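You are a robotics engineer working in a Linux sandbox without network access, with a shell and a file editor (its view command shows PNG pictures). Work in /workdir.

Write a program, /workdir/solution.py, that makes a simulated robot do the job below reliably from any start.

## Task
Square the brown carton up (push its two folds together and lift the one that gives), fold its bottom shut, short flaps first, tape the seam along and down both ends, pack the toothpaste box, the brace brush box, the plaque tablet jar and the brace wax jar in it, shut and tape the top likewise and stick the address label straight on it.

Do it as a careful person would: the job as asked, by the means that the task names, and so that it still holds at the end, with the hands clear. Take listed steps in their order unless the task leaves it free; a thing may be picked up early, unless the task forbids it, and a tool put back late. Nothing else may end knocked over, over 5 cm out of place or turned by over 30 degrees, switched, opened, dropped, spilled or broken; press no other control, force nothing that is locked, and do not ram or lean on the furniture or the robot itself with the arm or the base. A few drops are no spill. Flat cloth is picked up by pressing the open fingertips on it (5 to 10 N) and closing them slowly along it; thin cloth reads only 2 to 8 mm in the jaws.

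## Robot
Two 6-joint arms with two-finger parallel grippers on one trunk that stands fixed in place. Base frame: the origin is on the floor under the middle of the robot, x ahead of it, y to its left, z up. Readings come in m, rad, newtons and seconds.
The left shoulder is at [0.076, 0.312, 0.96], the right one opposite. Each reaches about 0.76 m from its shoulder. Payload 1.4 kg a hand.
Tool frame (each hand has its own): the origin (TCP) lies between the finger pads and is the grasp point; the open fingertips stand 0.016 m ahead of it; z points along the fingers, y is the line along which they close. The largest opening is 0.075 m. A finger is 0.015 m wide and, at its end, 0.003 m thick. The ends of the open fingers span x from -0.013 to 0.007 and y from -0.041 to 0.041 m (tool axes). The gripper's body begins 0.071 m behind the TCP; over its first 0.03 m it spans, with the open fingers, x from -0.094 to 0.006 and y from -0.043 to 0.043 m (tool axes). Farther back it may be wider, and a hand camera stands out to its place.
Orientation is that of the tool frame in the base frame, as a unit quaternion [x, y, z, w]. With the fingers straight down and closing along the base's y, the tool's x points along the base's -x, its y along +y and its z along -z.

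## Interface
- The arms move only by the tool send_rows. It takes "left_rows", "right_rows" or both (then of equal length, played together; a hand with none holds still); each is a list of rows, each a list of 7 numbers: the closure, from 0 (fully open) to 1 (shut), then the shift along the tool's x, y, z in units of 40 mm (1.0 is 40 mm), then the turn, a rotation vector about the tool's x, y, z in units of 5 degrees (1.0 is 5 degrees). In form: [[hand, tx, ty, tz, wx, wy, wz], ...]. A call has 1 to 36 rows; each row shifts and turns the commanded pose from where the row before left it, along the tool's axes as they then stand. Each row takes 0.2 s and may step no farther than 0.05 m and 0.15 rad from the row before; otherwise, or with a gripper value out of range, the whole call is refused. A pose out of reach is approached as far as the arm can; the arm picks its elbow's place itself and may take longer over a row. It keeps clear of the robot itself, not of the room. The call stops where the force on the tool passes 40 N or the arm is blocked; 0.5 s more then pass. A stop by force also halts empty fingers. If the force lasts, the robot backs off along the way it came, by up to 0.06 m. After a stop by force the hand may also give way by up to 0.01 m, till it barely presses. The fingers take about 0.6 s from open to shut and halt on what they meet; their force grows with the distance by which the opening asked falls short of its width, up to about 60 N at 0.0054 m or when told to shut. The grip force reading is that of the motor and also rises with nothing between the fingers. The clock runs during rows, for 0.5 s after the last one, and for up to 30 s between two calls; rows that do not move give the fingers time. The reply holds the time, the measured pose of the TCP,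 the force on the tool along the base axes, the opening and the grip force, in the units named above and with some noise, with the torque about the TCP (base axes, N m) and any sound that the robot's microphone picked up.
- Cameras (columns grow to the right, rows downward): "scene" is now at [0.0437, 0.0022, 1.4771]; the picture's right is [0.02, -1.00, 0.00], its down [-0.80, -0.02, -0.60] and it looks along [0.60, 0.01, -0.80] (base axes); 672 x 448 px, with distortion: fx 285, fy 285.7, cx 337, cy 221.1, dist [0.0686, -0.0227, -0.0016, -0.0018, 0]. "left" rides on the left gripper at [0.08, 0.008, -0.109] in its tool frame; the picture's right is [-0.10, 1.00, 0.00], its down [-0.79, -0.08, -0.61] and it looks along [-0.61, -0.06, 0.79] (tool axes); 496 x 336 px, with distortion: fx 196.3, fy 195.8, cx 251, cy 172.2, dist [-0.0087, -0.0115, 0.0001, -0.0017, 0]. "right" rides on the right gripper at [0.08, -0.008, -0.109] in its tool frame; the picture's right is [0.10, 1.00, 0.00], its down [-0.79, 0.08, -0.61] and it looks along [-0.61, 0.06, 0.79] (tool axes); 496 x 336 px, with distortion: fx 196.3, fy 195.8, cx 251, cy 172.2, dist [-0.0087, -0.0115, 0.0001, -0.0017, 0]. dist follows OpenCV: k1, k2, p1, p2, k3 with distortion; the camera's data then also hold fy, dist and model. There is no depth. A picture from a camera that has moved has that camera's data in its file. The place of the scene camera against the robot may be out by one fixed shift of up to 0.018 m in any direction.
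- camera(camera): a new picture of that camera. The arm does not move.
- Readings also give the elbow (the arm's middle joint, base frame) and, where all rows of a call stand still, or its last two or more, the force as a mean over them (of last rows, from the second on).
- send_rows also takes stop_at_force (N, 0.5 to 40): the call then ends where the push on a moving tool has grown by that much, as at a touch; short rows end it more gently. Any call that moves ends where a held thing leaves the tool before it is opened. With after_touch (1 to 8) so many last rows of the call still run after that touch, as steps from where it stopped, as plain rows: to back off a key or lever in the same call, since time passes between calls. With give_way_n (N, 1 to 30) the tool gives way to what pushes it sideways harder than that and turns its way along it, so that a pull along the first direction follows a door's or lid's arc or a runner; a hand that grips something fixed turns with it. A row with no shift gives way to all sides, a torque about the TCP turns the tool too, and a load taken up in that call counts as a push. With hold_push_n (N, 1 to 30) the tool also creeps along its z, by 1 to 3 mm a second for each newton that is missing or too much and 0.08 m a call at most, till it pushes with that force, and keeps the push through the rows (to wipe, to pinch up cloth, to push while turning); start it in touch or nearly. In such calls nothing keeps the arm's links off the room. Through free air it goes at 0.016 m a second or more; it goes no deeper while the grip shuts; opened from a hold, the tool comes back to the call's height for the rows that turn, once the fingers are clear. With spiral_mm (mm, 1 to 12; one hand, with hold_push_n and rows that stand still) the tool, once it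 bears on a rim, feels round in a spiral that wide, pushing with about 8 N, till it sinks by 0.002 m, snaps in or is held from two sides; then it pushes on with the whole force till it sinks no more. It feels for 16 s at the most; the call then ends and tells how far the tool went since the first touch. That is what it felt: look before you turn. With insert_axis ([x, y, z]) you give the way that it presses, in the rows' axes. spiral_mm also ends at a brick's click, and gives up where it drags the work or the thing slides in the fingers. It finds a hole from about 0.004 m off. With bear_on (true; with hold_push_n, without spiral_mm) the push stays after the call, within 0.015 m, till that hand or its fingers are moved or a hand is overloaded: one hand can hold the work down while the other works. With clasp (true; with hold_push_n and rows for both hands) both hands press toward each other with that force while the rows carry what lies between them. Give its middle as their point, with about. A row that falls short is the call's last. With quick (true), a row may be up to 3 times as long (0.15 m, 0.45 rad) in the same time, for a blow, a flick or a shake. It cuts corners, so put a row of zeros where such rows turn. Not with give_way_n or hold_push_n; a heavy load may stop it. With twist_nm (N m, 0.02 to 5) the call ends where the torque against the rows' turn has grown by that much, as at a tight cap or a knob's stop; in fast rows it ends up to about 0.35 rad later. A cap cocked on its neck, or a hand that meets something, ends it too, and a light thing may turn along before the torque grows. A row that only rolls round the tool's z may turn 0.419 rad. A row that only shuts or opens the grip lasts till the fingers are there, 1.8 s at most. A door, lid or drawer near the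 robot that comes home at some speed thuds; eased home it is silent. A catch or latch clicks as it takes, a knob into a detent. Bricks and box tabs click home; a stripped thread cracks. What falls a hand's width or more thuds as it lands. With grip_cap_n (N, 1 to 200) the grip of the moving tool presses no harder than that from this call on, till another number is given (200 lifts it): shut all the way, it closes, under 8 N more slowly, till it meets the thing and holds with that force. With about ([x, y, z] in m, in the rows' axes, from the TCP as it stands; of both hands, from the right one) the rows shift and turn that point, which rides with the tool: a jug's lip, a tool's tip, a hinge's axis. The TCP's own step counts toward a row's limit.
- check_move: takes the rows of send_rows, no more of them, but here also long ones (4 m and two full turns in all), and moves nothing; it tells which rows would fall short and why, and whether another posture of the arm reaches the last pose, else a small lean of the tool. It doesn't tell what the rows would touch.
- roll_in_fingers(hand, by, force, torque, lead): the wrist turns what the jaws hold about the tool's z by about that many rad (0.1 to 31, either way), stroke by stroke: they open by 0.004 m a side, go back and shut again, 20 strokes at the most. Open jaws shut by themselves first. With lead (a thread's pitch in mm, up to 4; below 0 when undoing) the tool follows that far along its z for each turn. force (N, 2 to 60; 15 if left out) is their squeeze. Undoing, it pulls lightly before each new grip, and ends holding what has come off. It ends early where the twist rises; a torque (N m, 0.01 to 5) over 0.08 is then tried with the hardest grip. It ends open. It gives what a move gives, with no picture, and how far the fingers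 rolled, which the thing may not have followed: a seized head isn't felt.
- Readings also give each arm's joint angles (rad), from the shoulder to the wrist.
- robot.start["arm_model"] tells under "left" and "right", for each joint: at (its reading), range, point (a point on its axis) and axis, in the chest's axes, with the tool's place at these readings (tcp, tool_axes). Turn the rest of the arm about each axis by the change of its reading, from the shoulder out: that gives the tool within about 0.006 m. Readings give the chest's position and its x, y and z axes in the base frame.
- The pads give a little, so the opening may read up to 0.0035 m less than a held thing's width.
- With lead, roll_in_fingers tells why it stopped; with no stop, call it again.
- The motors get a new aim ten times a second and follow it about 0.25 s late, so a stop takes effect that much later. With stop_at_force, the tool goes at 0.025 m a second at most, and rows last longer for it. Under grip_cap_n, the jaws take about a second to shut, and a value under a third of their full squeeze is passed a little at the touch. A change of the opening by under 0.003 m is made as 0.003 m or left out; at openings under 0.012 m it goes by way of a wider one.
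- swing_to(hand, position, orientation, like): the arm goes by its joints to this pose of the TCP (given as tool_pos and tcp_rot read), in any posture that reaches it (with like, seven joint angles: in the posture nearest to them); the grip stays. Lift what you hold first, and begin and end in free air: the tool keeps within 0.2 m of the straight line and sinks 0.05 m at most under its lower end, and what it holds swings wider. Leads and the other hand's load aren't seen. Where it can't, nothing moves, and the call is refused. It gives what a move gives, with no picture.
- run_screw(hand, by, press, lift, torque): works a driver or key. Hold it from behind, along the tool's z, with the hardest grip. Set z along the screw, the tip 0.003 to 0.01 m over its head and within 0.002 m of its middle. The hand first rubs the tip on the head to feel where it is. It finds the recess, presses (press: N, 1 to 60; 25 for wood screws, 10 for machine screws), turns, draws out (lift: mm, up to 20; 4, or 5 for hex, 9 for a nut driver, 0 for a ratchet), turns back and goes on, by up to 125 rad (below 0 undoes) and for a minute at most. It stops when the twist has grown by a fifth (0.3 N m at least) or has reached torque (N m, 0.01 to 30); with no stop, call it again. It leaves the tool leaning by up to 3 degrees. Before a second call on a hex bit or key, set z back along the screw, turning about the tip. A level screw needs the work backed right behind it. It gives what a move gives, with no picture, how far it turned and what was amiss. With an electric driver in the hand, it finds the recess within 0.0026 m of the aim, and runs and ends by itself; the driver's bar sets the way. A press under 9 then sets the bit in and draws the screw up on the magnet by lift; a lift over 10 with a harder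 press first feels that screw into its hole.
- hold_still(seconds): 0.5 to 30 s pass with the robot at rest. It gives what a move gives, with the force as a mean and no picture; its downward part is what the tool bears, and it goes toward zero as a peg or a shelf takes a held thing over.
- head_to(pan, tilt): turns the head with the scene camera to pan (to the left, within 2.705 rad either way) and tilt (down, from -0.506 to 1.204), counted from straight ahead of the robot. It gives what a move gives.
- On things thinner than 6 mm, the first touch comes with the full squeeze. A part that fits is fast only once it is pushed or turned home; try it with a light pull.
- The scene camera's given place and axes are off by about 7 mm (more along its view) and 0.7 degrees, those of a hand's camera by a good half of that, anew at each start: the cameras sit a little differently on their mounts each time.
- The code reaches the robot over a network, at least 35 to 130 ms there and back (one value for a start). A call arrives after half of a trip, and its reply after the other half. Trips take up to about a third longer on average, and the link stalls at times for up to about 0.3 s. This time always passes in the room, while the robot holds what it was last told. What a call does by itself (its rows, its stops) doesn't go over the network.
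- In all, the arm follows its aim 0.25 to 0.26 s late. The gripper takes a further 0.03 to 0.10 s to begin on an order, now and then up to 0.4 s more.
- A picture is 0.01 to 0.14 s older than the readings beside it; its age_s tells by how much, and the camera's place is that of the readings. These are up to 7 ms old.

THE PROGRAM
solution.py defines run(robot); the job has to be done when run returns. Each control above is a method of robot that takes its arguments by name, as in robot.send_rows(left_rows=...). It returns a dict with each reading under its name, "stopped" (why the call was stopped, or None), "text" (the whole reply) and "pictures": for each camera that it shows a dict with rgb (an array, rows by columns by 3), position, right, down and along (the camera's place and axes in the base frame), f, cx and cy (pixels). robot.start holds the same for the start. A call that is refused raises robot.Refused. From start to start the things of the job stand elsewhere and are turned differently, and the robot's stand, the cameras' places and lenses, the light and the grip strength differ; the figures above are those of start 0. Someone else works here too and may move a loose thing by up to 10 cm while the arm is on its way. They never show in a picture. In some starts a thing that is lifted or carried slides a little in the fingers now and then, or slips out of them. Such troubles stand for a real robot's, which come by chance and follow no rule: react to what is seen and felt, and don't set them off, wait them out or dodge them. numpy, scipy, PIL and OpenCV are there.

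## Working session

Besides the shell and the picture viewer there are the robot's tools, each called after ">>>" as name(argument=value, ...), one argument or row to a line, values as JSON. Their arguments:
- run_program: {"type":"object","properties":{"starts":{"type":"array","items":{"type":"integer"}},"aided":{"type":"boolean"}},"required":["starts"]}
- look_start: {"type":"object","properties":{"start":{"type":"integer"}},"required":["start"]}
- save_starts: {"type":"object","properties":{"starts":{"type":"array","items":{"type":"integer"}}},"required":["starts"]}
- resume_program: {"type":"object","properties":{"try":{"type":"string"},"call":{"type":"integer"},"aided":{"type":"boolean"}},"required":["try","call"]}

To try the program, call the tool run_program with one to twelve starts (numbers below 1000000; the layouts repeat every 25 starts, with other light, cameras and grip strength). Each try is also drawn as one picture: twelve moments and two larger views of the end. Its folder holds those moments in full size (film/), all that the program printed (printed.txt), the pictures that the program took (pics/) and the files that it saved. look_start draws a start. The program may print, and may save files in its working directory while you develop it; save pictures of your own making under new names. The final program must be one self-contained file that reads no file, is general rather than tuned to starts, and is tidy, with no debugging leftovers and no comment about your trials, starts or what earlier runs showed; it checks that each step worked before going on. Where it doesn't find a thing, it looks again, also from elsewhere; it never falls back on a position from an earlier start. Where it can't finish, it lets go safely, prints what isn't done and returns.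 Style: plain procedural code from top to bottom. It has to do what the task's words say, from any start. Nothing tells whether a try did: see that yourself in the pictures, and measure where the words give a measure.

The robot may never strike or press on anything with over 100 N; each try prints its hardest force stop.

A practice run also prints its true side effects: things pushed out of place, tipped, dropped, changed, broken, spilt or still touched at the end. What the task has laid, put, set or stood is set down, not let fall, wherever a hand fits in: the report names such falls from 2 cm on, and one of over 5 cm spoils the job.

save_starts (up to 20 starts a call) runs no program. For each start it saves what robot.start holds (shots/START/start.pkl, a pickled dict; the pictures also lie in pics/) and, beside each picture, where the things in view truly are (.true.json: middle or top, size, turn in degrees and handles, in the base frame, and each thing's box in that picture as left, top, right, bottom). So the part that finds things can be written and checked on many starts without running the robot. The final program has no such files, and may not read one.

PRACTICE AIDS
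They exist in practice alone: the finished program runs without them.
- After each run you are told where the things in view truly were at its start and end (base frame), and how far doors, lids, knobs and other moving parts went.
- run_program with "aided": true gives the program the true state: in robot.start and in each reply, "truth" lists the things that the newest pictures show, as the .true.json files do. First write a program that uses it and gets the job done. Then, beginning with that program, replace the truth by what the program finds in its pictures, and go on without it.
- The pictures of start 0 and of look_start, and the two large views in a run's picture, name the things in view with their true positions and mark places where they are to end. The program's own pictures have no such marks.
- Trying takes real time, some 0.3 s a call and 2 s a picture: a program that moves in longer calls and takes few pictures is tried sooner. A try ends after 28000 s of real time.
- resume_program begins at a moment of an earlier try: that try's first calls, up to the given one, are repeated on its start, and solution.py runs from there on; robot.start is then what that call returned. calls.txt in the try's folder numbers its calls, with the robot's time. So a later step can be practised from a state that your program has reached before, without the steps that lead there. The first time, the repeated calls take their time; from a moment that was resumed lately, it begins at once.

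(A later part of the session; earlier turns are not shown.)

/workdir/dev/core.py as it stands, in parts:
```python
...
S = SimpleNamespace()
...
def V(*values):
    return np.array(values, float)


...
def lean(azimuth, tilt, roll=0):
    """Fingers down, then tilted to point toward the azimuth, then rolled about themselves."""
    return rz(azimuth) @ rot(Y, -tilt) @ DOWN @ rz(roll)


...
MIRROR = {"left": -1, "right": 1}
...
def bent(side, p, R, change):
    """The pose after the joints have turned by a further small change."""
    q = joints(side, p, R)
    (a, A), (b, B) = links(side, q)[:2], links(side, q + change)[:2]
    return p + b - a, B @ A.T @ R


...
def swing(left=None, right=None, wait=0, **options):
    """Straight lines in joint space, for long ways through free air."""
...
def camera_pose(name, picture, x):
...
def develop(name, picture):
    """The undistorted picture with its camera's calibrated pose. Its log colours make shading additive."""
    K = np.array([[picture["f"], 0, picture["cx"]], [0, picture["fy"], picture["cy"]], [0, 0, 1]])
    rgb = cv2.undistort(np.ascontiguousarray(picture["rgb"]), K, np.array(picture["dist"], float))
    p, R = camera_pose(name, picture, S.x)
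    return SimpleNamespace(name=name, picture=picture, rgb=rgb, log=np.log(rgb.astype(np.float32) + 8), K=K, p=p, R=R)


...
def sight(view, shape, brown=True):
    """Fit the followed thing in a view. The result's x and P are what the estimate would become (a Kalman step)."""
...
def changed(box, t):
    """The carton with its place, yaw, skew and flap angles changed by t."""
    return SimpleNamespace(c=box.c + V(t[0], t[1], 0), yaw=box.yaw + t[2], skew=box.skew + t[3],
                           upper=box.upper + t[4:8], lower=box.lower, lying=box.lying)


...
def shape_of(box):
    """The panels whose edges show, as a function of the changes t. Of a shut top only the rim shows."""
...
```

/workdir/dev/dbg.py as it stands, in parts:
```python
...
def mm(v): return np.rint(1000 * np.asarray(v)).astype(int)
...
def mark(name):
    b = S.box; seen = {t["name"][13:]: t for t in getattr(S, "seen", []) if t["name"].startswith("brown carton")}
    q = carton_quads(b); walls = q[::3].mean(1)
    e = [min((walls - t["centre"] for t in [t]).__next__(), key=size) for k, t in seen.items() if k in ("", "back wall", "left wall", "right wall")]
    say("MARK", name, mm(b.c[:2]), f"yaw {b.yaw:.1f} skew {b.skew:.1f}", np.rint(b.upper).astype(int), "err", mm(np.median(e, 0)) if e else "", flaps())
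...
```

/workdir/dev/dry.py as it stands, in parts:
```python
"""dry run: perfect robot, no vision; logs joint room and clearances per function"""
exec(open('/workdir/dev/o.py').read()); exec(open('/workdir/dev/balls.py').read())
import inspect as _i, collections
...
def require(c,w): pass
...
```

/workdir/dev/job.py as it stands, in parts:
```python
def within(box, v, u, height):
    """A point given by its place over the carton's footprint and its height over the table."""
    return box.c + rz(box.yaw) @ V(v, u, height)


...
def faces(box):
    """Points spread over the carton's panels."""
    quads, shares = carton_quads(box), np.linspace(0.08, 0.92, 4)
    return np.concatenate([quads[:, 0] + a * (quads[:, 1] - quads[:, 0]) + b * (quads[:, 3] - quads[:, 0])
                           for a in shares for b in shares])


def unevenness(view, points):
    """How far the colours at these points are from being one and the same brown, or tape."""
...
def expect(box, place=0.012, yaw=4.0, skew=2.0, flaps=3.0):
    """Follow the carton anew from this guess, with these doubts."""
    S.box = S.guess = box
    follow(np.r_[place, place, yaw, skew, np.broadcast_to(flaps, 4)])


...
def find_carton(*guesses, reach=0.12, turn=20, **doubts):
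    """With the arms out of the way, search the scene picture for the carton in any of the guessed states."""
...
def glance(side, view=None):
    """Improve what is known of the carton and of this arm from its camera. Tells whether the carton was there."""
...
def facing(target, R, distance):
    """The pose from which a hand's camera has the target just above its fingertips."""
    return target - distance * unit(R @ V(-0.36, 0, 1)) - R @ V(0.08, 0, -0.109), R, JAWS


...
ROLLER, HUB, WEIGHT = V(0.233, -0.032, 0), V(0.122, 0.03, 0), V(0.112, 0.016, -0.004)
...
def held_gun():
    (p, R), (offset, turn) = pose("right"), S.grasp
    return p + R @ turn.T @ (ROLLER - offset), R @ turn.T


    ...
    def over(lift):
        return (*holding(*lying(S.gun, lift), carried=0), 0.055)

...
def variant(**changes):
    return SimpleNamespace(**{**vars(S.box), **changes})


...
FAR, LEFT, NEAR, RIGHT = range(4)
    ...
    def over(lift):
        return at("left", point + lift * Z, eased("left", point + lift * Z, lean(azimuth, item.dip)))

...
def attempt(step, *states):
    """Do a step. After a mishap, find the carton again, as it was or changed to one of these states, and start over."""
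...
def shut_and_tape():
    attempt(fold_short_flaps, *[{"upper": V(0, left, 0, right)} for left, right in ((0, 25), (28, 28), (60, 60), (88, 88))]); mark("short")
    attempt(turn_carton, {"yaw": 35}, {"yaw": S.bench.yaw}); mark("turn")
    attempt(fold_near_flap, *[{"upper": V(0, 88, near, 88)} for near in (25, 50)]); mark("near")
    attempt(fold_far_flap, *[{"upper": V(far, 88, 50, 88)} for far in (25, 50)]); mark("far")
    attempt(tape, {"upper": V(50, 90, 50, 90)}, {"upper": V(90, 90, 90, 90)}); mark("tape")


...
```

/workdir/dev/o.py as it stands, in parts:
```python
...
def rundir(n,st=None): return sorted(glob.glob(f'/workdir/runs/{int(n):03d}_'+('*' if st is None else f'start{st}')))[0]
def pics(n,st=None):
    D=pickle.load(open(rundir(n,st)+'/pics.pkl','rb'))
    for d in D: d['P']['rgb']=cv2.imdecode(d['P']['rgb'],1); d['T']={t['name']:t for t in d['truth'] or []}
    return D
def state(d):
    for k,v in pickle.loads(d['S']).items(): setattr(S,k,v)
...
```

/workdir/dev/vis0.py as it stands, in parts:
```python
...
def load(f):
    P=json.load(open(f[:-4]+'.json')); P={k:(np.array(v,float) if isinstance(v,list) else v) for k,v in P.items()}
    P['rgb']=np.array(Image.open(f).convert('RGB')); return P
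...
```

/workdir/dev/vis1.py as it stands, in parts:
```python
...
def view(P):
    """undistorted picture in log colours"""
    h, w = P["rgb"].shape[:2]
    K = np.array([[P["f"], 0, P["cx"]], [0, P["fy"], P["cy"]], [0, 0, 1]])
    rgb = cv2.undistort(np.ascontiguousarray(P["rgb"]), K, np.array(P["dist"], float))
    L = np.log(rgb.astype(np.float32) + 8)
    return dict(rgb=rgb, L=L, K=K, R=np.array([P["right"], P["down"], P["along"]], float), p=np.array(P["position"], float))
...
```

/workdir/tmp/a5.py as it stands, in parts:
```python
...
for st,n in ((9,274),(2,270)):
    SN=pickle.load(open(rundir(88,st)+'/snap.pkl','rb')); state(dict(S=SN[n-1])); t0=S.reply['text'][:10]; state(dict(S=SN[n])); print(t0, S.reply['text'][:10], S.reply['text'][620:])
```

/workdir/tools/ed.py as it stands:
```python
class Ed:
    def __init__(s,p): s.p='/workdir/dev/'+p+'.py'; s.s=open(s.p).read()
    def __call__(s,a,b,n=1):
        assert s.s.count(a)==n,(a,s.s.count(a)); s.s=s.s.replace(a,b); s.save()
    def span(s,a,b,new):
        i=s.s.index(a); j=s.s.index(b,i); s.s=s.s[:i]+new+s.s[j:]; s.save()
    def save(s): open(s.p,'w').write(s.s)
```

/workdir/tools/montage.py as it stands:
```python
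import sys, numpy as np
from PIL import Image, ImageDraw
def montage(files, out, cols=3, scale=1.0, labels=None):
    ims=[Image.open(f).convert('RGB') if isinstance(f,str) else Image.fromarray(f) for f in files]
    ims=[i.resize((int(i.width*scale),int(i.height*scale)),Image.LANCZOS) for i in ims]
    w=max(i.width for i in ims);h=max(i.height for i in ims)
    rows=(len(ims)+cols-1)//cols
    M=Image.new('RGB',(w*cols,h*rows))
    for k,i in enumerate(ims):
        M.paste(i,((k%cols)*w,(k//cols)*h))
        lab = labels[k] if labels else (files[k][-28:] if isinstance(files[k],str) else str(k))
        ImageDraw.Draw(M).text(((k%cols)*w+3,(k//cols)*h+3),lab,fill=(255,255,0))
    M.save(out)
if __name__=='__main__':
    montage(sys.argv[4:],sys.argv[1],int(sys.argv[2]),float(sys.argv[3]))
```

>>> resume_program(
  try="runs/095_start6",
  call=389,
  aided=true,
)

```text
start 6: the program ran to its end; ended at 1012 s after 46 calls; force stops 0; side effects: none; picture: runs/097_start6/film.png
truly, at the start (base frame, m): toothpaste box middle [0.558, 0.29, 0.759], turned -90.0 degrees; brown carton inside top [0.378, 0.054, 0.813], turned -82.0 degrees; brace brush box middle [0.475, 0.29, 0.755], turned -90.0 degrees; plaque tablet jar middle [0.38, 0.33, 0.764], turned -90.0 degrees; brace wax jar middle [0.38, 0.252, 0.76], turned -90.0 degrees; address label middle [0.509, -0.435, 0.815], turned -87.0 degrees; white goods tray middle [0.46, 0.29, 0.745], turned -90.0 degrees; brown carton left bottom flap middle [0.336, 0.079, 0.748], turned to 0.0 degrees (shut 90.0, open 0.0); brown carton left wall middle [0.417, 0.091, 0.748], turned to 2.0 degrees (shut 90.0, open 0.0); brown carton front bottom flap middle [0.336, 0.048, 0.742], turned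 to 0.0 degrees (shut 90.0, open 0.0); label feeder middle [0.541, -0.434, 0.777], turned -87.0 degrees; red tape gun middle [0.473, -0.28, 0.769], turned 4.0 degrees; brown carton left top flap middle [0.499, 0.103, 0.748], turned to 0.0 degrees (shut 90.0, open 0.0); brown carton front top flap middle [0.507, 0.074, 0.742], turned to 0.0 degrees (shut 90.0, open 0.0); folded teal t-shirt middle [0.444, 0.532, 0.792], turned -90.0 degrees; folded teal t-shirt middle [0.445, 0.533, 0.771], turned -89.0 degrees
truly, at the end (base frame, m): brown carton middle [0.502, 0.078, 0.792], turned -37.0 degrees; toothpaste box middle [0.475, 0.01, 0.761], turned 54.0 degrees; brown carton inside top [0.459, 0.02, 0.748], turned -37.0 degrees; brace brush box middle [0.516, -0.028, 0.758], turned 47.0 degrees; address label middle [0.509, -0.435, 0.815], turned -87.0 degrees; folded teal t-shirt middle [0.444, 0.532, 0.792], turned -90.0 degrees; red tape gun middle [0.387, -0.355, 0.769], turned 62.0 degrees; folded teal t-shirt middle [0.445, 0.533, 0.771], turned -89.0 degrees; folded teal t-shirt middle [0.449, 0.526, 0.75], turned -91.0 degrees; label feeder middle [0.541, -0.434, 0.777], turned -87.0 degrees; white goods tray middle [0.46, 0.29, 0.745], turned -90.0 degrees
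truly, parts that move: brown carton left bottom flap turns from 90 (shut) to 0 (open) degrees: 0 at the start, 0 to 0 on the way, 0 at the end; brown carton left wall turns from 90 (shut) to 0 (open) degrees: 2 at the start, 2 to 87.2 on the way, 87.2 at the end; brown carton front bottom flap turns from 90 (shut) to 0 (open) degrees: 0 at the start, 0 to 90.1 on the way, 90 at the end; brown carton left top flap turns from 90 (shut) to 0 (open) degrees: 0 at the start, 0 to 91 on the way, 91 at the end; brown carton front top flap turns from 90 (shut) to 0 (open) degrees: 0 at the start, -0.8 to 90.4 on the way, 48.6 at the end; brown carton back top flap turns from 90 (shut) to 0 (open) degrees: 0.1 at the start, 0.1 to 90.3 on the way, 53.2 at the end; brown carton right top flap turns from 90 (shut) to 0 (open) degrees: 90.5 at the start, 90.5 to 90.5 on the way, 90.5 at the end; brown carton back wall turns from 90 (shut) to 0 (open) degrees: 92.8 at the start, 92.8 to 92.8 on the way, 92.8 at the end
```

```bash
cd /workdir; grep -v "sight\|  scene" runs/097*/log.txt | cut -c1-170
```

```text
[394] bend 2 8.0 17:58 [-41   1 168] [ 70  -1 128] [6 6 1] [-4 -5  0] BTF=15 FTF=4 LTF=91 LW=87 RTF=90 |[502  77 792] -37 90
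[396] bend 2 8.0 31:57 [-28   2 162] [ 71  -1 127] [ 2  4 -1] [-4 -6  2] BTF=29 FTF=4 LTF=91 LW=87 RTF=90 |[502  77 792] -37 90
[398] bend 2 7.5 43:56 [-19   2 155] [ 72  -1 127] [3 3 0] [-5 -4  4] BTF=42 FTF=4 LTF=91 LW=87 RTF=90 |[502  77 792] -37 90
[400] bend 2 6.5 53:56 [-13   2 148] [ 73  -1 128] [2 2 0] [-2 -3  4] BTF=52 FTF=3 LTF=91 LW=87 RTF=90 |[502  77 792] -37 90
[402] bend 2 5.8 60:55 [ -9   2 142] [ 74  -1 128] [4 1 2] [ 0 -1  5] BTF=59 FTF=2 LTF=91 LW=87 RTF=90 |[502  77 792] -37 90
[404] near down [94.6    0.046] [-1  0  0] [1 1 8] BTF=90 LTF=91 LW=87 RTF=90 |[502  77 792] -37 90
[412] MARK near [462  19] yaw 53.0 skew 86.7 [-1 90 50 89] err [0 2 0]  |[502  77 792] -37 90
[416] cradle [-78   5  85] [0 1 0] [-7 -5 20] BTF=90 LTF=91 LW=87 RTF=90 |[502  77 792] -37 90
[419] bend 0 8.0 19:53 [ 36   1 160] [-74   6  87] [ 4  6 -2] [-7 -5 17] BTF=90 FTF=15 LTF=91 LW=87 RTF=90 |[502  77 792] -37 90
[421] bend 0 8.0 36:52 [ 23   1 154] [-75   5  86] [4 5 2] [-8 -5 17] BTF=90 FTF=30 LTF=91 LW=87 RTF=90 |[502  77 792] -37 90
[423] bend 0 7.1 50:53 [ 13   1 145] [-76   5  86] [3 6 3] [-5 -3 17] BTF=90 FTF=45 LTF=91 LW=87 RTF=90 |[502  77 792] -37 90
[425] bend 0 6.0 63:52 [  6   2 136] [-75   6  85] [3 2 5] [-5 -4 18] BTF=90 FTF=59 LTF=91 LW=87 RTF=90 |[502  77 792] -37 90
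[427] far down [96.179  0.047] [-1 -2 10] [-4 -2 15] BTF=90 FTF=90 LTF=91 LW=87 RTF=90 |[502  78 792] -37 90
[435] MARK far [462  19] yaw 52.9 skew 87.1 [49 90 54 89] err [0 1 0]  |[502  78 792] -37 90
```

```bash
cd /workdir && cat > tmp/t1.py <<'E'
exec(open('/workdir/dev/o.py').read())
def scores(ds,box,flap,angles):
    out=[]
    for a in angles:
        state(ds[-1]); up=box.upper.copy(); up[flap]=a; b=SimpleNamespace(**{**vars(box),'upper':up}); row=[]
        for d in ds:
            expect(b,place=0.005,yaw=2,skew=1,flaps=5); v=develop(d['name'],d['P']); r=sight(v,shape_of(b))
            if d['name']=='scene':
                v.p,v.R=camera_pose('scene',v.picture,r.x); row.append(round(r.score-800*unevenness(v,faces(changed(b,r.x[N:])))))
            else: row.append(round(r.score))
        out.append(f'{a}:'+'/'.join(map(str,row)))
    return ' '.join(out)
for run,st in ((95,6),(95,7),(95,17)):
    L=open(rundir(run,st)+'/log.txt').read(); D=pics(run,st); snap=pickle.load(open(rundir(run,st)+'/snap.pkl','rb'))
    for n,name in re.findall(r'\[(\d+)\] MARK (broken|short|near|far)',L):
        n=int(n); ds=[d for d in D if n-8<d['n']<=n][-3:]; box=pickle.loads(snap[n])['box']
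        for flap,angles in {'broken':[(1,(0,27,55)),(3,(0,27,55))],'short':[(1,(30,60,88)),(3,(30,60,88))],'near':[(2,(5,28,50))],'far':[(0,(5,28,50))]}[name]:
            print(st,n,name,flap,scores(ds,box,flap,angles))
E
python3 tmp/t1.py
```

```text
6 104 broken 1 0:42/46/49 27:53/57/54 55:43/51/48
6 104 broken 3 0:48/50/50 27:53/56/53 55:44/53/50
6 116 short 1 30:37/39/50 60:37/44/52 88:43/54/52
6 116 short 3 30:38/50/53 60:36/49/51 88:43/54/52
6 150 near 2 5:33/52/35 28:40/52/37 50:48/59/39
6 167 far 0 5:34/41/36 28:38/36/36 50:45/46/43
6 361 broken 1 0:29/50/53 27:37/55/57 55:26/49/51
6 361 broken 3 0:31/52/51 27:37/55/58 55:27/51/51
6 373 short 1 30:28/47/47 60:27/44/47 88:31/49/52
6 373 short 3 30:25/46/49 60:23/46/48 88:31/49/51
6 406 near 2 5:34/48/44 28:30/38/30 50:25/33/28
6 478 far 0 5:0/29/19 28:8/31/19 50:12/35/19
7 106 broken 1 0:46/41/55 27:58/47/59 55:49/41/54
7 106 broken 3 0:54/40/53 27:57/47/57 55:49/42/55
7 118 short 1 30:47/36/54 60:49/37/54 88:52/47/56
7 118 short 3 30:47/43/56 60:45/41/53 88:51/47/56
7 151 near 2 5:44/44/41 28:50/42/36 50:57/47/43
7 168 far 0 5:36/36/42 28:39/36/43 50:50/38/47
7 363 broken 1 0:33/38/53 27:42/44/58 55:31/35/52
7 363 broken 3 0:36/39/51 27:42/44/58 55:34/39/51
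7 375 short 1 30:40/36/45 60:38/36/46 88:42/40/50
7 375 short 3 30:38/35/47 60:36/37/44 88:40/40/50
7 407 near 2 5:36/33/36 28:38/31/38 50:47/37/40
7 424 far 0 5:24/27/42 28:24/24/41 50:38/32/41
17 93 broken 1 0:37/47/54 27:45/55/57 55:37/50/52
17 93 broken 3 0:46/48/53 27:46/56/56 55:43/52/52
17 105 short 1 30:36/44/52 60:42/45/53 88:43/57/54
17 105 short 3 30:36/51/53 60:35/52/51 88:41/58/54
17 137 near 2 5:37/53/39 28:40/52/41 50:50/59/42
17 154 far 0 5:28/42/39 28:28/35/39 50:43/48/46
17 337 broken 1 0:19/46/51 27:24/53/55 55:16/45/49
17 337 broken 3 0:18/48/50 27:24/53/55 55:15/49/49
17 349 short 1 30:17/42/47 60:20/41/48 88:23/46/53
17 349 short 3 30:22/42/48 60:19/43/49 88:23/46/52
17 381 near 2 5:21/35/36 28:23/33/37 50:27/40/42
17 399 far 0 5:10/29/41 28:14/29/39 50:23/37/38
```

```bash
cd /workdir && python3 - <<'E'
import sys; sys.path.insert(0,'tools')
from ed import Ed
j=Ed('job')
j.span('def recheck(','# ---------------------------------------------------------------- folding the flaps','''def best_angle(views, box, flap):
    """The carton with one flap at whichever of its usual angles fits all the views best."""
    def merit(rival):
        expect(rival, place=0.005, yaw=2, skew=1, flaps=5)
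        return sum(sight(view, shape_of(rival)).score for view in views)

    angles = [box.upper[flap]] + [angle for angle in (0, 27, 52, 88) if abs(angle - box.upper[flap]) > 12]
    return max((changed(box, np.r_[np.zeros(4), (angle - box.upper[flap]) * np.eye(4)[flap]]) for angle in angles), key=merit)


def recheck(guess, *doubtful, reach=0.05, **doubts):
    """Find the opened carton in the scene picture, look at it from both hands, and read the doubtful flaps' angles."""
    box, views = find_carton(guess, reach=reach, **doubts), [S.view]
    for side, s in MIRROR.items():
        swing(**{side: facing(within(box, 0, 0, 0.12), lean(50 * s, 25), 0.33)}, wait=1)
        views.append(look(side))
    rest()
    if doubtful:
        views[0] = S.view
        for flap in doubtful:
            box = best_angle(views, box, flap)
        expect(box, flaps=5)
    require(all(glance(view.name, view) for view in views[not doubtful:]), "the carton has moved")
    return S.box


''')
j('''    box, views = find_carton(guess, reach=reach, **doubts), [S.view]
''','''    box = find_carton(guess, reach=reach, **doubts)
    views = [S.view]
''')
j('''        views[0] = S.view
''','')
j("skew=min(S.box.skew, 95)), flaps=(3, 8, 3, 8))","skew=min(S.box.skew, 95)), LEFT, RIGHT, flaps=(3, 8, 3, 8))")
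j("skew=93), flaps=(4, 8, 4, 8))","skew=93), LEFT, RIGHT, flaps=(4, 8, 4, 8))")
j("V(0, 88, 52, 88)), flaps=(4, 3, 8, 3))","V(0, 88, 52, 88)), NEAR, flaps=(4, 3, 8, 3))")
j("V(50, 88, 52, 88)), flaps=(10, 3, 6, 3))","V(50, 88, 52, 88)), FAR, flaps=(10, 3, 6, 3))")
j('''                recheck(S.box, flaps=8, skew=4); mark("again")''','''                recheck(S.box, *flaps, flaps=8, skew=4); mark("again")''')
j('''def attempt(step, *states):
    """Do a step. After a mishap, find the carton again, as it was or changed to one of these states, and start over."""''','''def attempt(step, *states, flaps=()):
    """Do a step. After a mishap, find the carton again and start over. It may have got into other states, or had flaps bent."""''')
j.span('def shut_and_tape():','def run(robot)','''def shut_and_tape():
    attempt(fold_short_flaps, {"upper": V(0, 88, 0, 88)}, flaps=(LEFT, RIGHT)); mark("short")
    attempt(turn_carton, {"yaw": 35}, {"yaw": S.bench.yaw}); mark("turn")
    attempt(fold_near_flap, flaps=(NEAR,)); mark("near")
    attempt(fold_far_flap, flaps=(FAR,)); mark("far")
    attempt(tape, {"upper": V(50, 90, 50, 90)}, {"upper": V(90, 90, 90, 90)}); mark("tape")


''')
E
cat > tmp/t1.py <<'E'
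exec(open('/workdir/dev/o.py').read())
rest=swing=lambda *a,**k:None; say=lambda *a:None
for run,st in ((95,6),(95,5),(95,17)):
    L=open(rundir(run,st)+'/log.txt').read(); D=pics(run,st)
    marks=re.findall(r'\[(\d+)\] MARK (broken|short|near|far)',L)+([('107','broken')] if st==5 else [])
    for n,name in marks:
        n=int(n); ds=[d for d in D if n-8<d['n']<=n][-3:]; state(ds[0]); P={d['name']:d['P'] for d in ds}
        look=lambda k:develop(k,P[k]); t=time.time()
        up,fl={'broken':((0,28,0,26),(1,3)),'short':((0,87,0,87),(1,3)),'near':((0,88,52,88),(2,)),'far':((50,88,52,88),(0,))}[name]
        b=recheck(variant(upper=V(*up),skew=min(S.box.skew,95)),*fl,flaps=6); print(st,n,name,np.rint(b.upper),f'{time.time()-t:.1f}s',end=' | ')
    print()
D=[d for d in pics(95,5) if 242<d['n']<256]
montage([cv2.resize(d['P']['rgb'],(672,448)) for d in D[:4]],'/workdir/tmp/m.png',2,1,[f"{d['n']} {d['name']}" for d in D])
E
python3 tmp/t1.py
```

```text
6 104 broken [-6. 25.  2. 24.] 4.5s | 6 116 short [-7. 96.  2. 96.] 4.0s | 6 150 near [-5. 89. 49. 90.] 2.5s | 6 167 far [49. 89. 53. 90.] 2.3s | 6 361 broken [-5. 32.  3. 28.] 3.5s | 6 373 short [-5. 89.  4. 88.] 3.4s | 6 406 near [-2. 91.  9. 90.] 2.0s | 6 478 far [45. 89. 61. 89.] 1.9s | 
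5 136 broken [-7. 29.  1. 29.] 3.9s | 5 148 short [-7. 95.  0. 96.] 4.0s | 5 181 near [-4. 92. 49. 94.] 2.5s | 5 198 far [49. 90. 53. 91.] 2.2s | 5 107 broken [-8. 27.  3.  4.] 4.0s | 
17 93 broken [-5. 26.  2. 22.] 4.3s | 17 105 short [-5. 97. -1. 97.] 4.0s | 17 137 near [-4. 91. 49. 91.] 2.5s | 17 154 far [50. 89. 54. 90.] 2.3s | 17 337 broken [-6. 32.  3. 29.] 3.6s | 17 349 short [-7. 91.  3. 90.] 3.4s | 17 381 near [-4. 90. 49. 89.] 1.9s | 17 399 far [48. 88. 54. 91.] 1.8s | 
```

View /workdir/tmp/m.png

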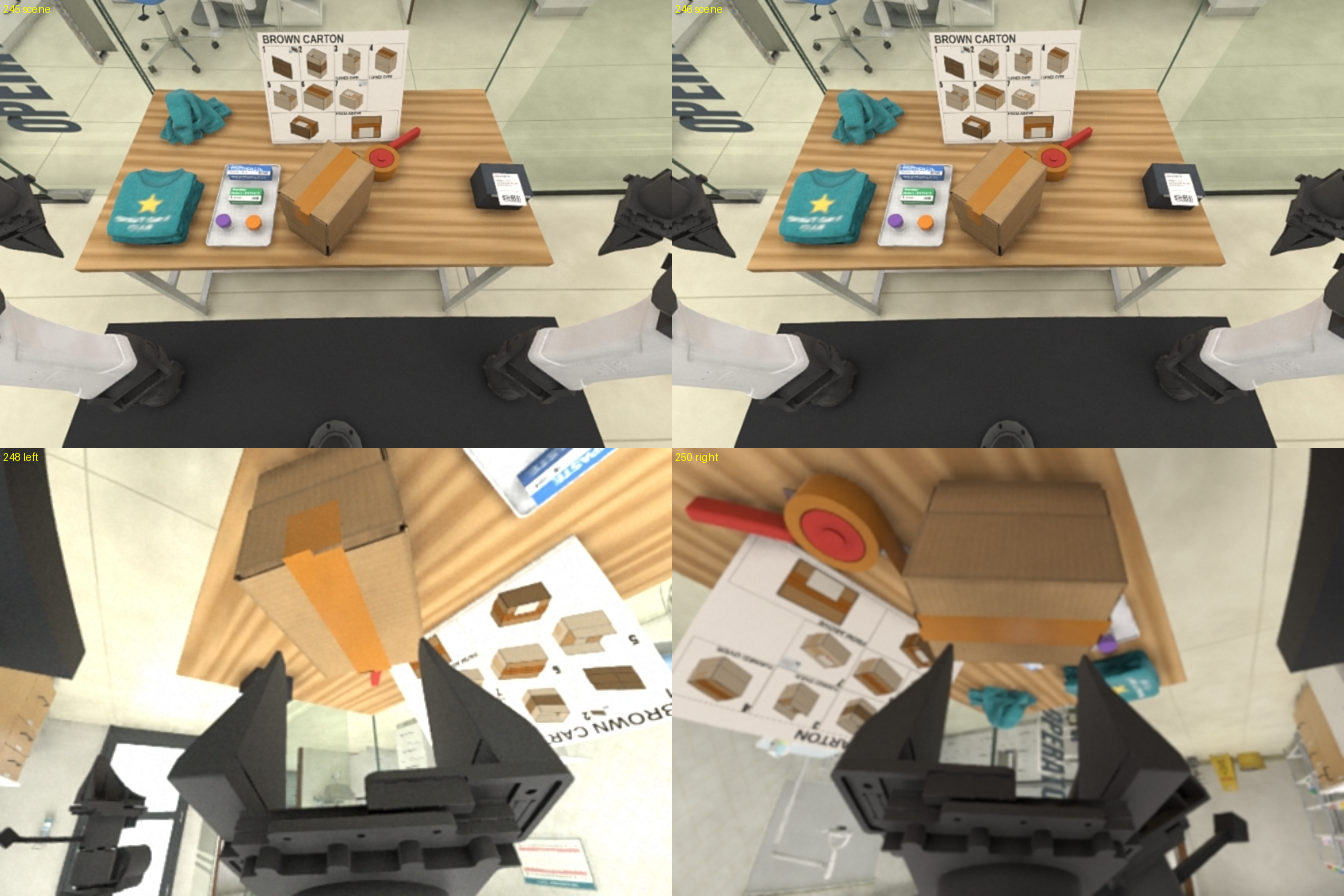

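```bash
cd /workdir; grep -l "right hand): the held thing left" runs/*/log.txt runs/*/printed.txt 2>/dev/null; for d in runs/087_start0 runs/088_start0; do echo $d; grep -E "MISHAP|!!|MARK" $d/log.txt | cut -c1-130; done; sed -n '198,206p;238,243p' runs/095_start5/calls.txt | cut -c1-200; cat > tmp/t1.py <<'E'
exec(open('/workdir/dev/o.py').read())
snap=pickle.load(open(rundir(95,5)+'/snap.pkl','rb'))
for n in (201,202,203,204,205,206,210,220,230,238,239,240,241,242):
    for k,v in pickle.loads(snap[n]).items(): setattr(S,k,v)
    r=S.reply; p,G=held_gun(); print(n,r['right_gripper_width'],r['right_grip_force'],r['right_contact_force'],r['right_wrist_torque'],mm(p),np.round(G[:,0],2),np.round(G[:,2],2))
print(S.reply['text'][:700])
E
python3 tmp/t1.py
```

```text
runs/087_start0/log.txt
runs/088_start0/log.txt
runs/095_start5/log.txt
runs/095_start6/log.txt
runs/075_start1/printed.txt
runs/087_start0/printed.txt
runs/087_start0
[17] MARK cal [489  14] yaw 4.2 skew 178.0 [0 0 0 0] err [2 3 0]  |[487  11 742] -85 0
[40] MARK room [423   4] yaw 5.4 skew 178.1 [0 0 0 0] err [-2  5  0]  |[424   0 742] -84 0
[67] MARK square [427  13] yaw 4.1 skew 99.3 [-2  0 -4 -1] err [0 3 0] LW=80 |[427  11 742] -85 0
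[85] MARK stand [413  16] yaw 10.7 skew 108.1 [-5  0  3  0] err [1 0 0] BBF=-3 LW=71 |[341  25 861] -79 90
[125] MARK short [420  18] yaw 18.3 skew 92.7 [-7 93  0 89] err [1 0 0] LBF=98 LW=87 |[350  -2 861] -71 90
[136] MARK turn [460  -9] yaw 53.8 skew 92.5 [-6 93  2 92] err [2 0 0]  |[413 -65 861] -36 90
[168] MARK long [456 -13] yaw 54.2 skew 91.8 [49 90 53 89] err [4 0 0]  |[408 -70 861] -36 90
[174] !! stopped in row 4 (right hand): the held thing left the tool; the commanded pose is now the measured one stopped in row 4 
runs/088_start0
[19] MARK cal [488  15] yaw 4.2 skew 178.1 [0 0 0 0] err [1 4 0]  |[487  11 742] -85 0
[80] MARK square [425  10] yaw 3.8 skew 96.9 [-2 -1 -4  1] err [0 1 0] LW=81 |[424  11 742] -86 0
[98] MARK stand [415  17] yaw 10.3 skew 106.2 [-6  0  3  0] err [1 1 0] BBF=-5 LW=73 |[343  23 861] -80 90
[136] MARK short [422  20] yaw 15.3 skew 92.7 [-8 93  1 90] err [-1  2  0] LBF=99 LW=87 |[353   2 861] -74 90
[147] MARK turn [463  -6] yaw 54.4 skew 92.5 [-9 91  3 91] err [0 0 0]  |[419 -63 861] -36 90
[181] MARK long [456 -14] yaw 54.4 skew 91.9 [49 90 53 88] err [3 1 0]  |[410 -72 861] -36 90
[246] MISHAP the tape does not hold tape:1216
[248] MARK again [455 -15] yaw 54.6 skew 92.5 [62 90 51 90] err [1 1 0]  |[410 -73 861] -35 90
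[300] MISHAP the tape does not hold tape:1216
[302] MARK again [455 -15] yaw 54.6 skew 92.6 [62 90 51 90] err [0 2 0]  |[411 -74 861] -35 90
[320] !! stopped in row 31 (right hand): the held thing left the tool; the commanded pose is now the measured one stopped in row 3
[320] MISHAP a move was cut short (stopped in row 31 (right hand): the held thing left the tool; the commanded pose is now the mea
[326] MARK again [456 -15] yaw 54.5 skew 92.6 [62 90 58 90] err [0 2 0] LW=87 |[412 -74 861] -35 90
[330] MISHAP the tape gun is not to be seen tape:1208 take_gun:778
198 432.3 s send_rows
199 434.5 s send_rows
200 434.6 s camera
201 436.9 s send_rows
202 438.5 s send_rows
203 440.3 s send_rows
204 441.9 s send_rows
205 444.8 s send_rows
206 446.4 s send_rows
238 559.9 s send_rows
239 565.3 s send_rows
240 569.1 s send_rows
241 574.0 s send_rows
242 575.9 s send_rows
243 577.1 s send_rows
201 0.0547 0.0 [0.6, -0.1, 0.2] [-0.01, -0.03, 0.03] [ 659 -356  771] [ 1.   -0.04  0.  ] [-0.   -0.01  1.  ]
202 0.0218 53.1 [-0.8, -0.1, -0.4] [-0.05, -0.09, -0.03] [ 657 -356  769] [ 1.   -0.04 -0.  ] [ 0.   -0.01  1.  ]
203 0.0218 52.9 [-2.5, -0.7, -3.6] [-0.06, 0.39, 0.02] [ 658 -355  780] [ 1.   -0.03 -0.01] [ 0.01 -0.    1.  ]
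204 0.0218 52.6 [0.1, -0.8, -5.8] [-0.07, 0.34, -0.01] [ 658 -399  865] [ 1.   -0.04 -0.  ] [0. 0. 1.]
205 0.0218 53.1 [0.2, 0.7, -4.0] [-0.4, 0.14, 0.0] [ 505 -278  869] [0.46 0.89 0.  ] [ 0. -0.  1.]
206 0.0218 52.9 [-0.4, -0.1, -3.5] [-0.37, 0.11, 0.04] [ 507 -238  783] [0.46 0.89 0.01] [-0.01 -0.    1.  ]
210 0.0547 0.1 [-0.2, 0.1, 0.3] [-0.02, 0.03, 0.02] [ 505 -238  870] [0.46 0.89 0.  ] [ 0.   -0.01  1.  ]
220 0.0218 52.7 [-0.6, -0.8, -4.4] [0.01, 0.01, 0.01] [574 -60 873] [-0.12  0.09 -0.99] [-0.58 -0.81  0.  ]
230 0.0218 53.5 [-0.2, -0.7, 2.2] [-0.33, -0.44, 0.01] [400  60 925] [ 0.57 -0.42 -0.71] [-0.59 -0.81  0.  ]
238 0.0218 52.6 [0.2, -0.8, -3.9] [0.13, 0.23, 0.0] [350  98 868] [ 0.52 -0.37 -0.77] [-0.58 -0.82  0.  ]
239 0.0218 53.1 [-0.4, -0.6, -5.5] [0.12, 0.19, 0.0] [350  98 869] [ 0.52 -0.37 -0.77] [-0.58 -0.82  0.  ]
240 0.0218 53.0 [1.0, -0.2, -3.5] [0.14, 0.2, 0.0] [350  99 869] [ 0.52 -0.37 -0.77] [-0.58 -0.82  0.  ]
241 0.0218 53.1 [-2.3, 1.0, -6.2] [0.03, 0.05, -0.06] [ 533 -165  931] [ 0.    0.01 -1.  ] [-0.58 -0.81 -0.01]
242 0.0 40.8 [-1.9, 0.6, -1.1] [0.01, 0.01, 0.0] [ 456 -183  916] [-0.41  0.32 -0.85] [-0.83 -0.52  0.2 ]
t: 575.9
left_tool_pos: [0.2472, 0.4557, 1.0043]
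left_tcp_rot: [-0.319, 0.948, 0.008, -0.001]
left_contact_force: [0.9, 0.0, 0.1]
left_wrist_torque: [-0.02, -0.01, -0.02]
left_gripper_width: 0.0
left_grip_force: 39.6
left_joint angles: [-0.679, 0.058, 0.0, 1.67, 1.41, 1.587, -0.028]
left_elbow: [0.0869, 0.3221, 1.2239]
right_tool_pos: [0.5459, -0.2673, 1.0617]
right_tcp_rot: [-0.071, 0.857, 0.302, 0.411]
right_contact_force: [-1.9, 0.6, -1.1]
right_wrist_torque: [0.01, 0.01, 0.0]
right_gripper_width: 0.0
right_grip_force: 40.8
right_joint angles: [-0.169, 0.318, 0.0, 1.447, 0.518, 0.824, 0.021]
right_elbow: [0.1611, -0.3169, 1.2111]
right joints allow a turn about the tool's z of: [2.094, -2
```

```bash
cd /workdir; cat > tmp/t1.py <<'E'
exec(open('/workdir/dev/o.py').read())
for run,st in ((88,0),(94,14)):
    D=pics(run,st); out=[]
    for d in D:
        t=d['T'].get('red tape gun')
        if not t: continue
        state(d)
        if d['name']=='scene' and S.gap['right']==0 and abs(S.reply['right_gripper_width']-0.022)<0.003 and d['n']<330:
            p,G=held_gun(); c=p+G@(V(0.092,0.018,0)-ROLLER); out.append(f"{d['n']}:{mm((V(*t['centre'])-c)@G)}")
    print(run,' '.join(out))
print(t or [d['T'].get('red tape gun') for d in D][0])
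E
python3 tmp/t1.py
```

```text
88 207:[ 1 -2  0] 209:[-1  2  2] 211:[0 2 1] 214:[-1 -2  0] 216:[-1 -2  0] 221:[-1  0  0] 224:[-1  0  0] 226:[0 0 0] 228:[-1 -3  0] 230:[-4 -5 -2] 232:[-2 -5 -1] 234:[-2 -6 -1] 236:[-1 -3  0] 261:[ 0 -2  0] 263:[-1  2  1] 265:[-1  2  1] 268:[-2 -3 -1] 270:[-2 -2  0] 275:[-3  0  0] 278:[-2  0  0] 280:[-2 -1  0] 282:[-2 -3 -1] 284:[-5 -5 -2] 286:[-3 -5 -1] 288:[-3 -6 -1] 290:[-1 -4 -1] 315:[ 0 -3  3] 317:[-1  2  4] 319:[-2  1  4]
94 235:[ 1 -2 -7] 237:[ 0  3 -6] 239:[ 0  3 -6] 242:[-2 -4 -8] 244:[-1 -1 -8] 249:[  0  -1 -10] 252:[  0  -1 -10] 254:[  0   0 -10] 256:[ -1  -4 -11] 258:[ -3  -6 -12] 260:[ -2  -6 -11] 262:[ -1  -7 -11] 264:[  1  -3 -10]
None
```

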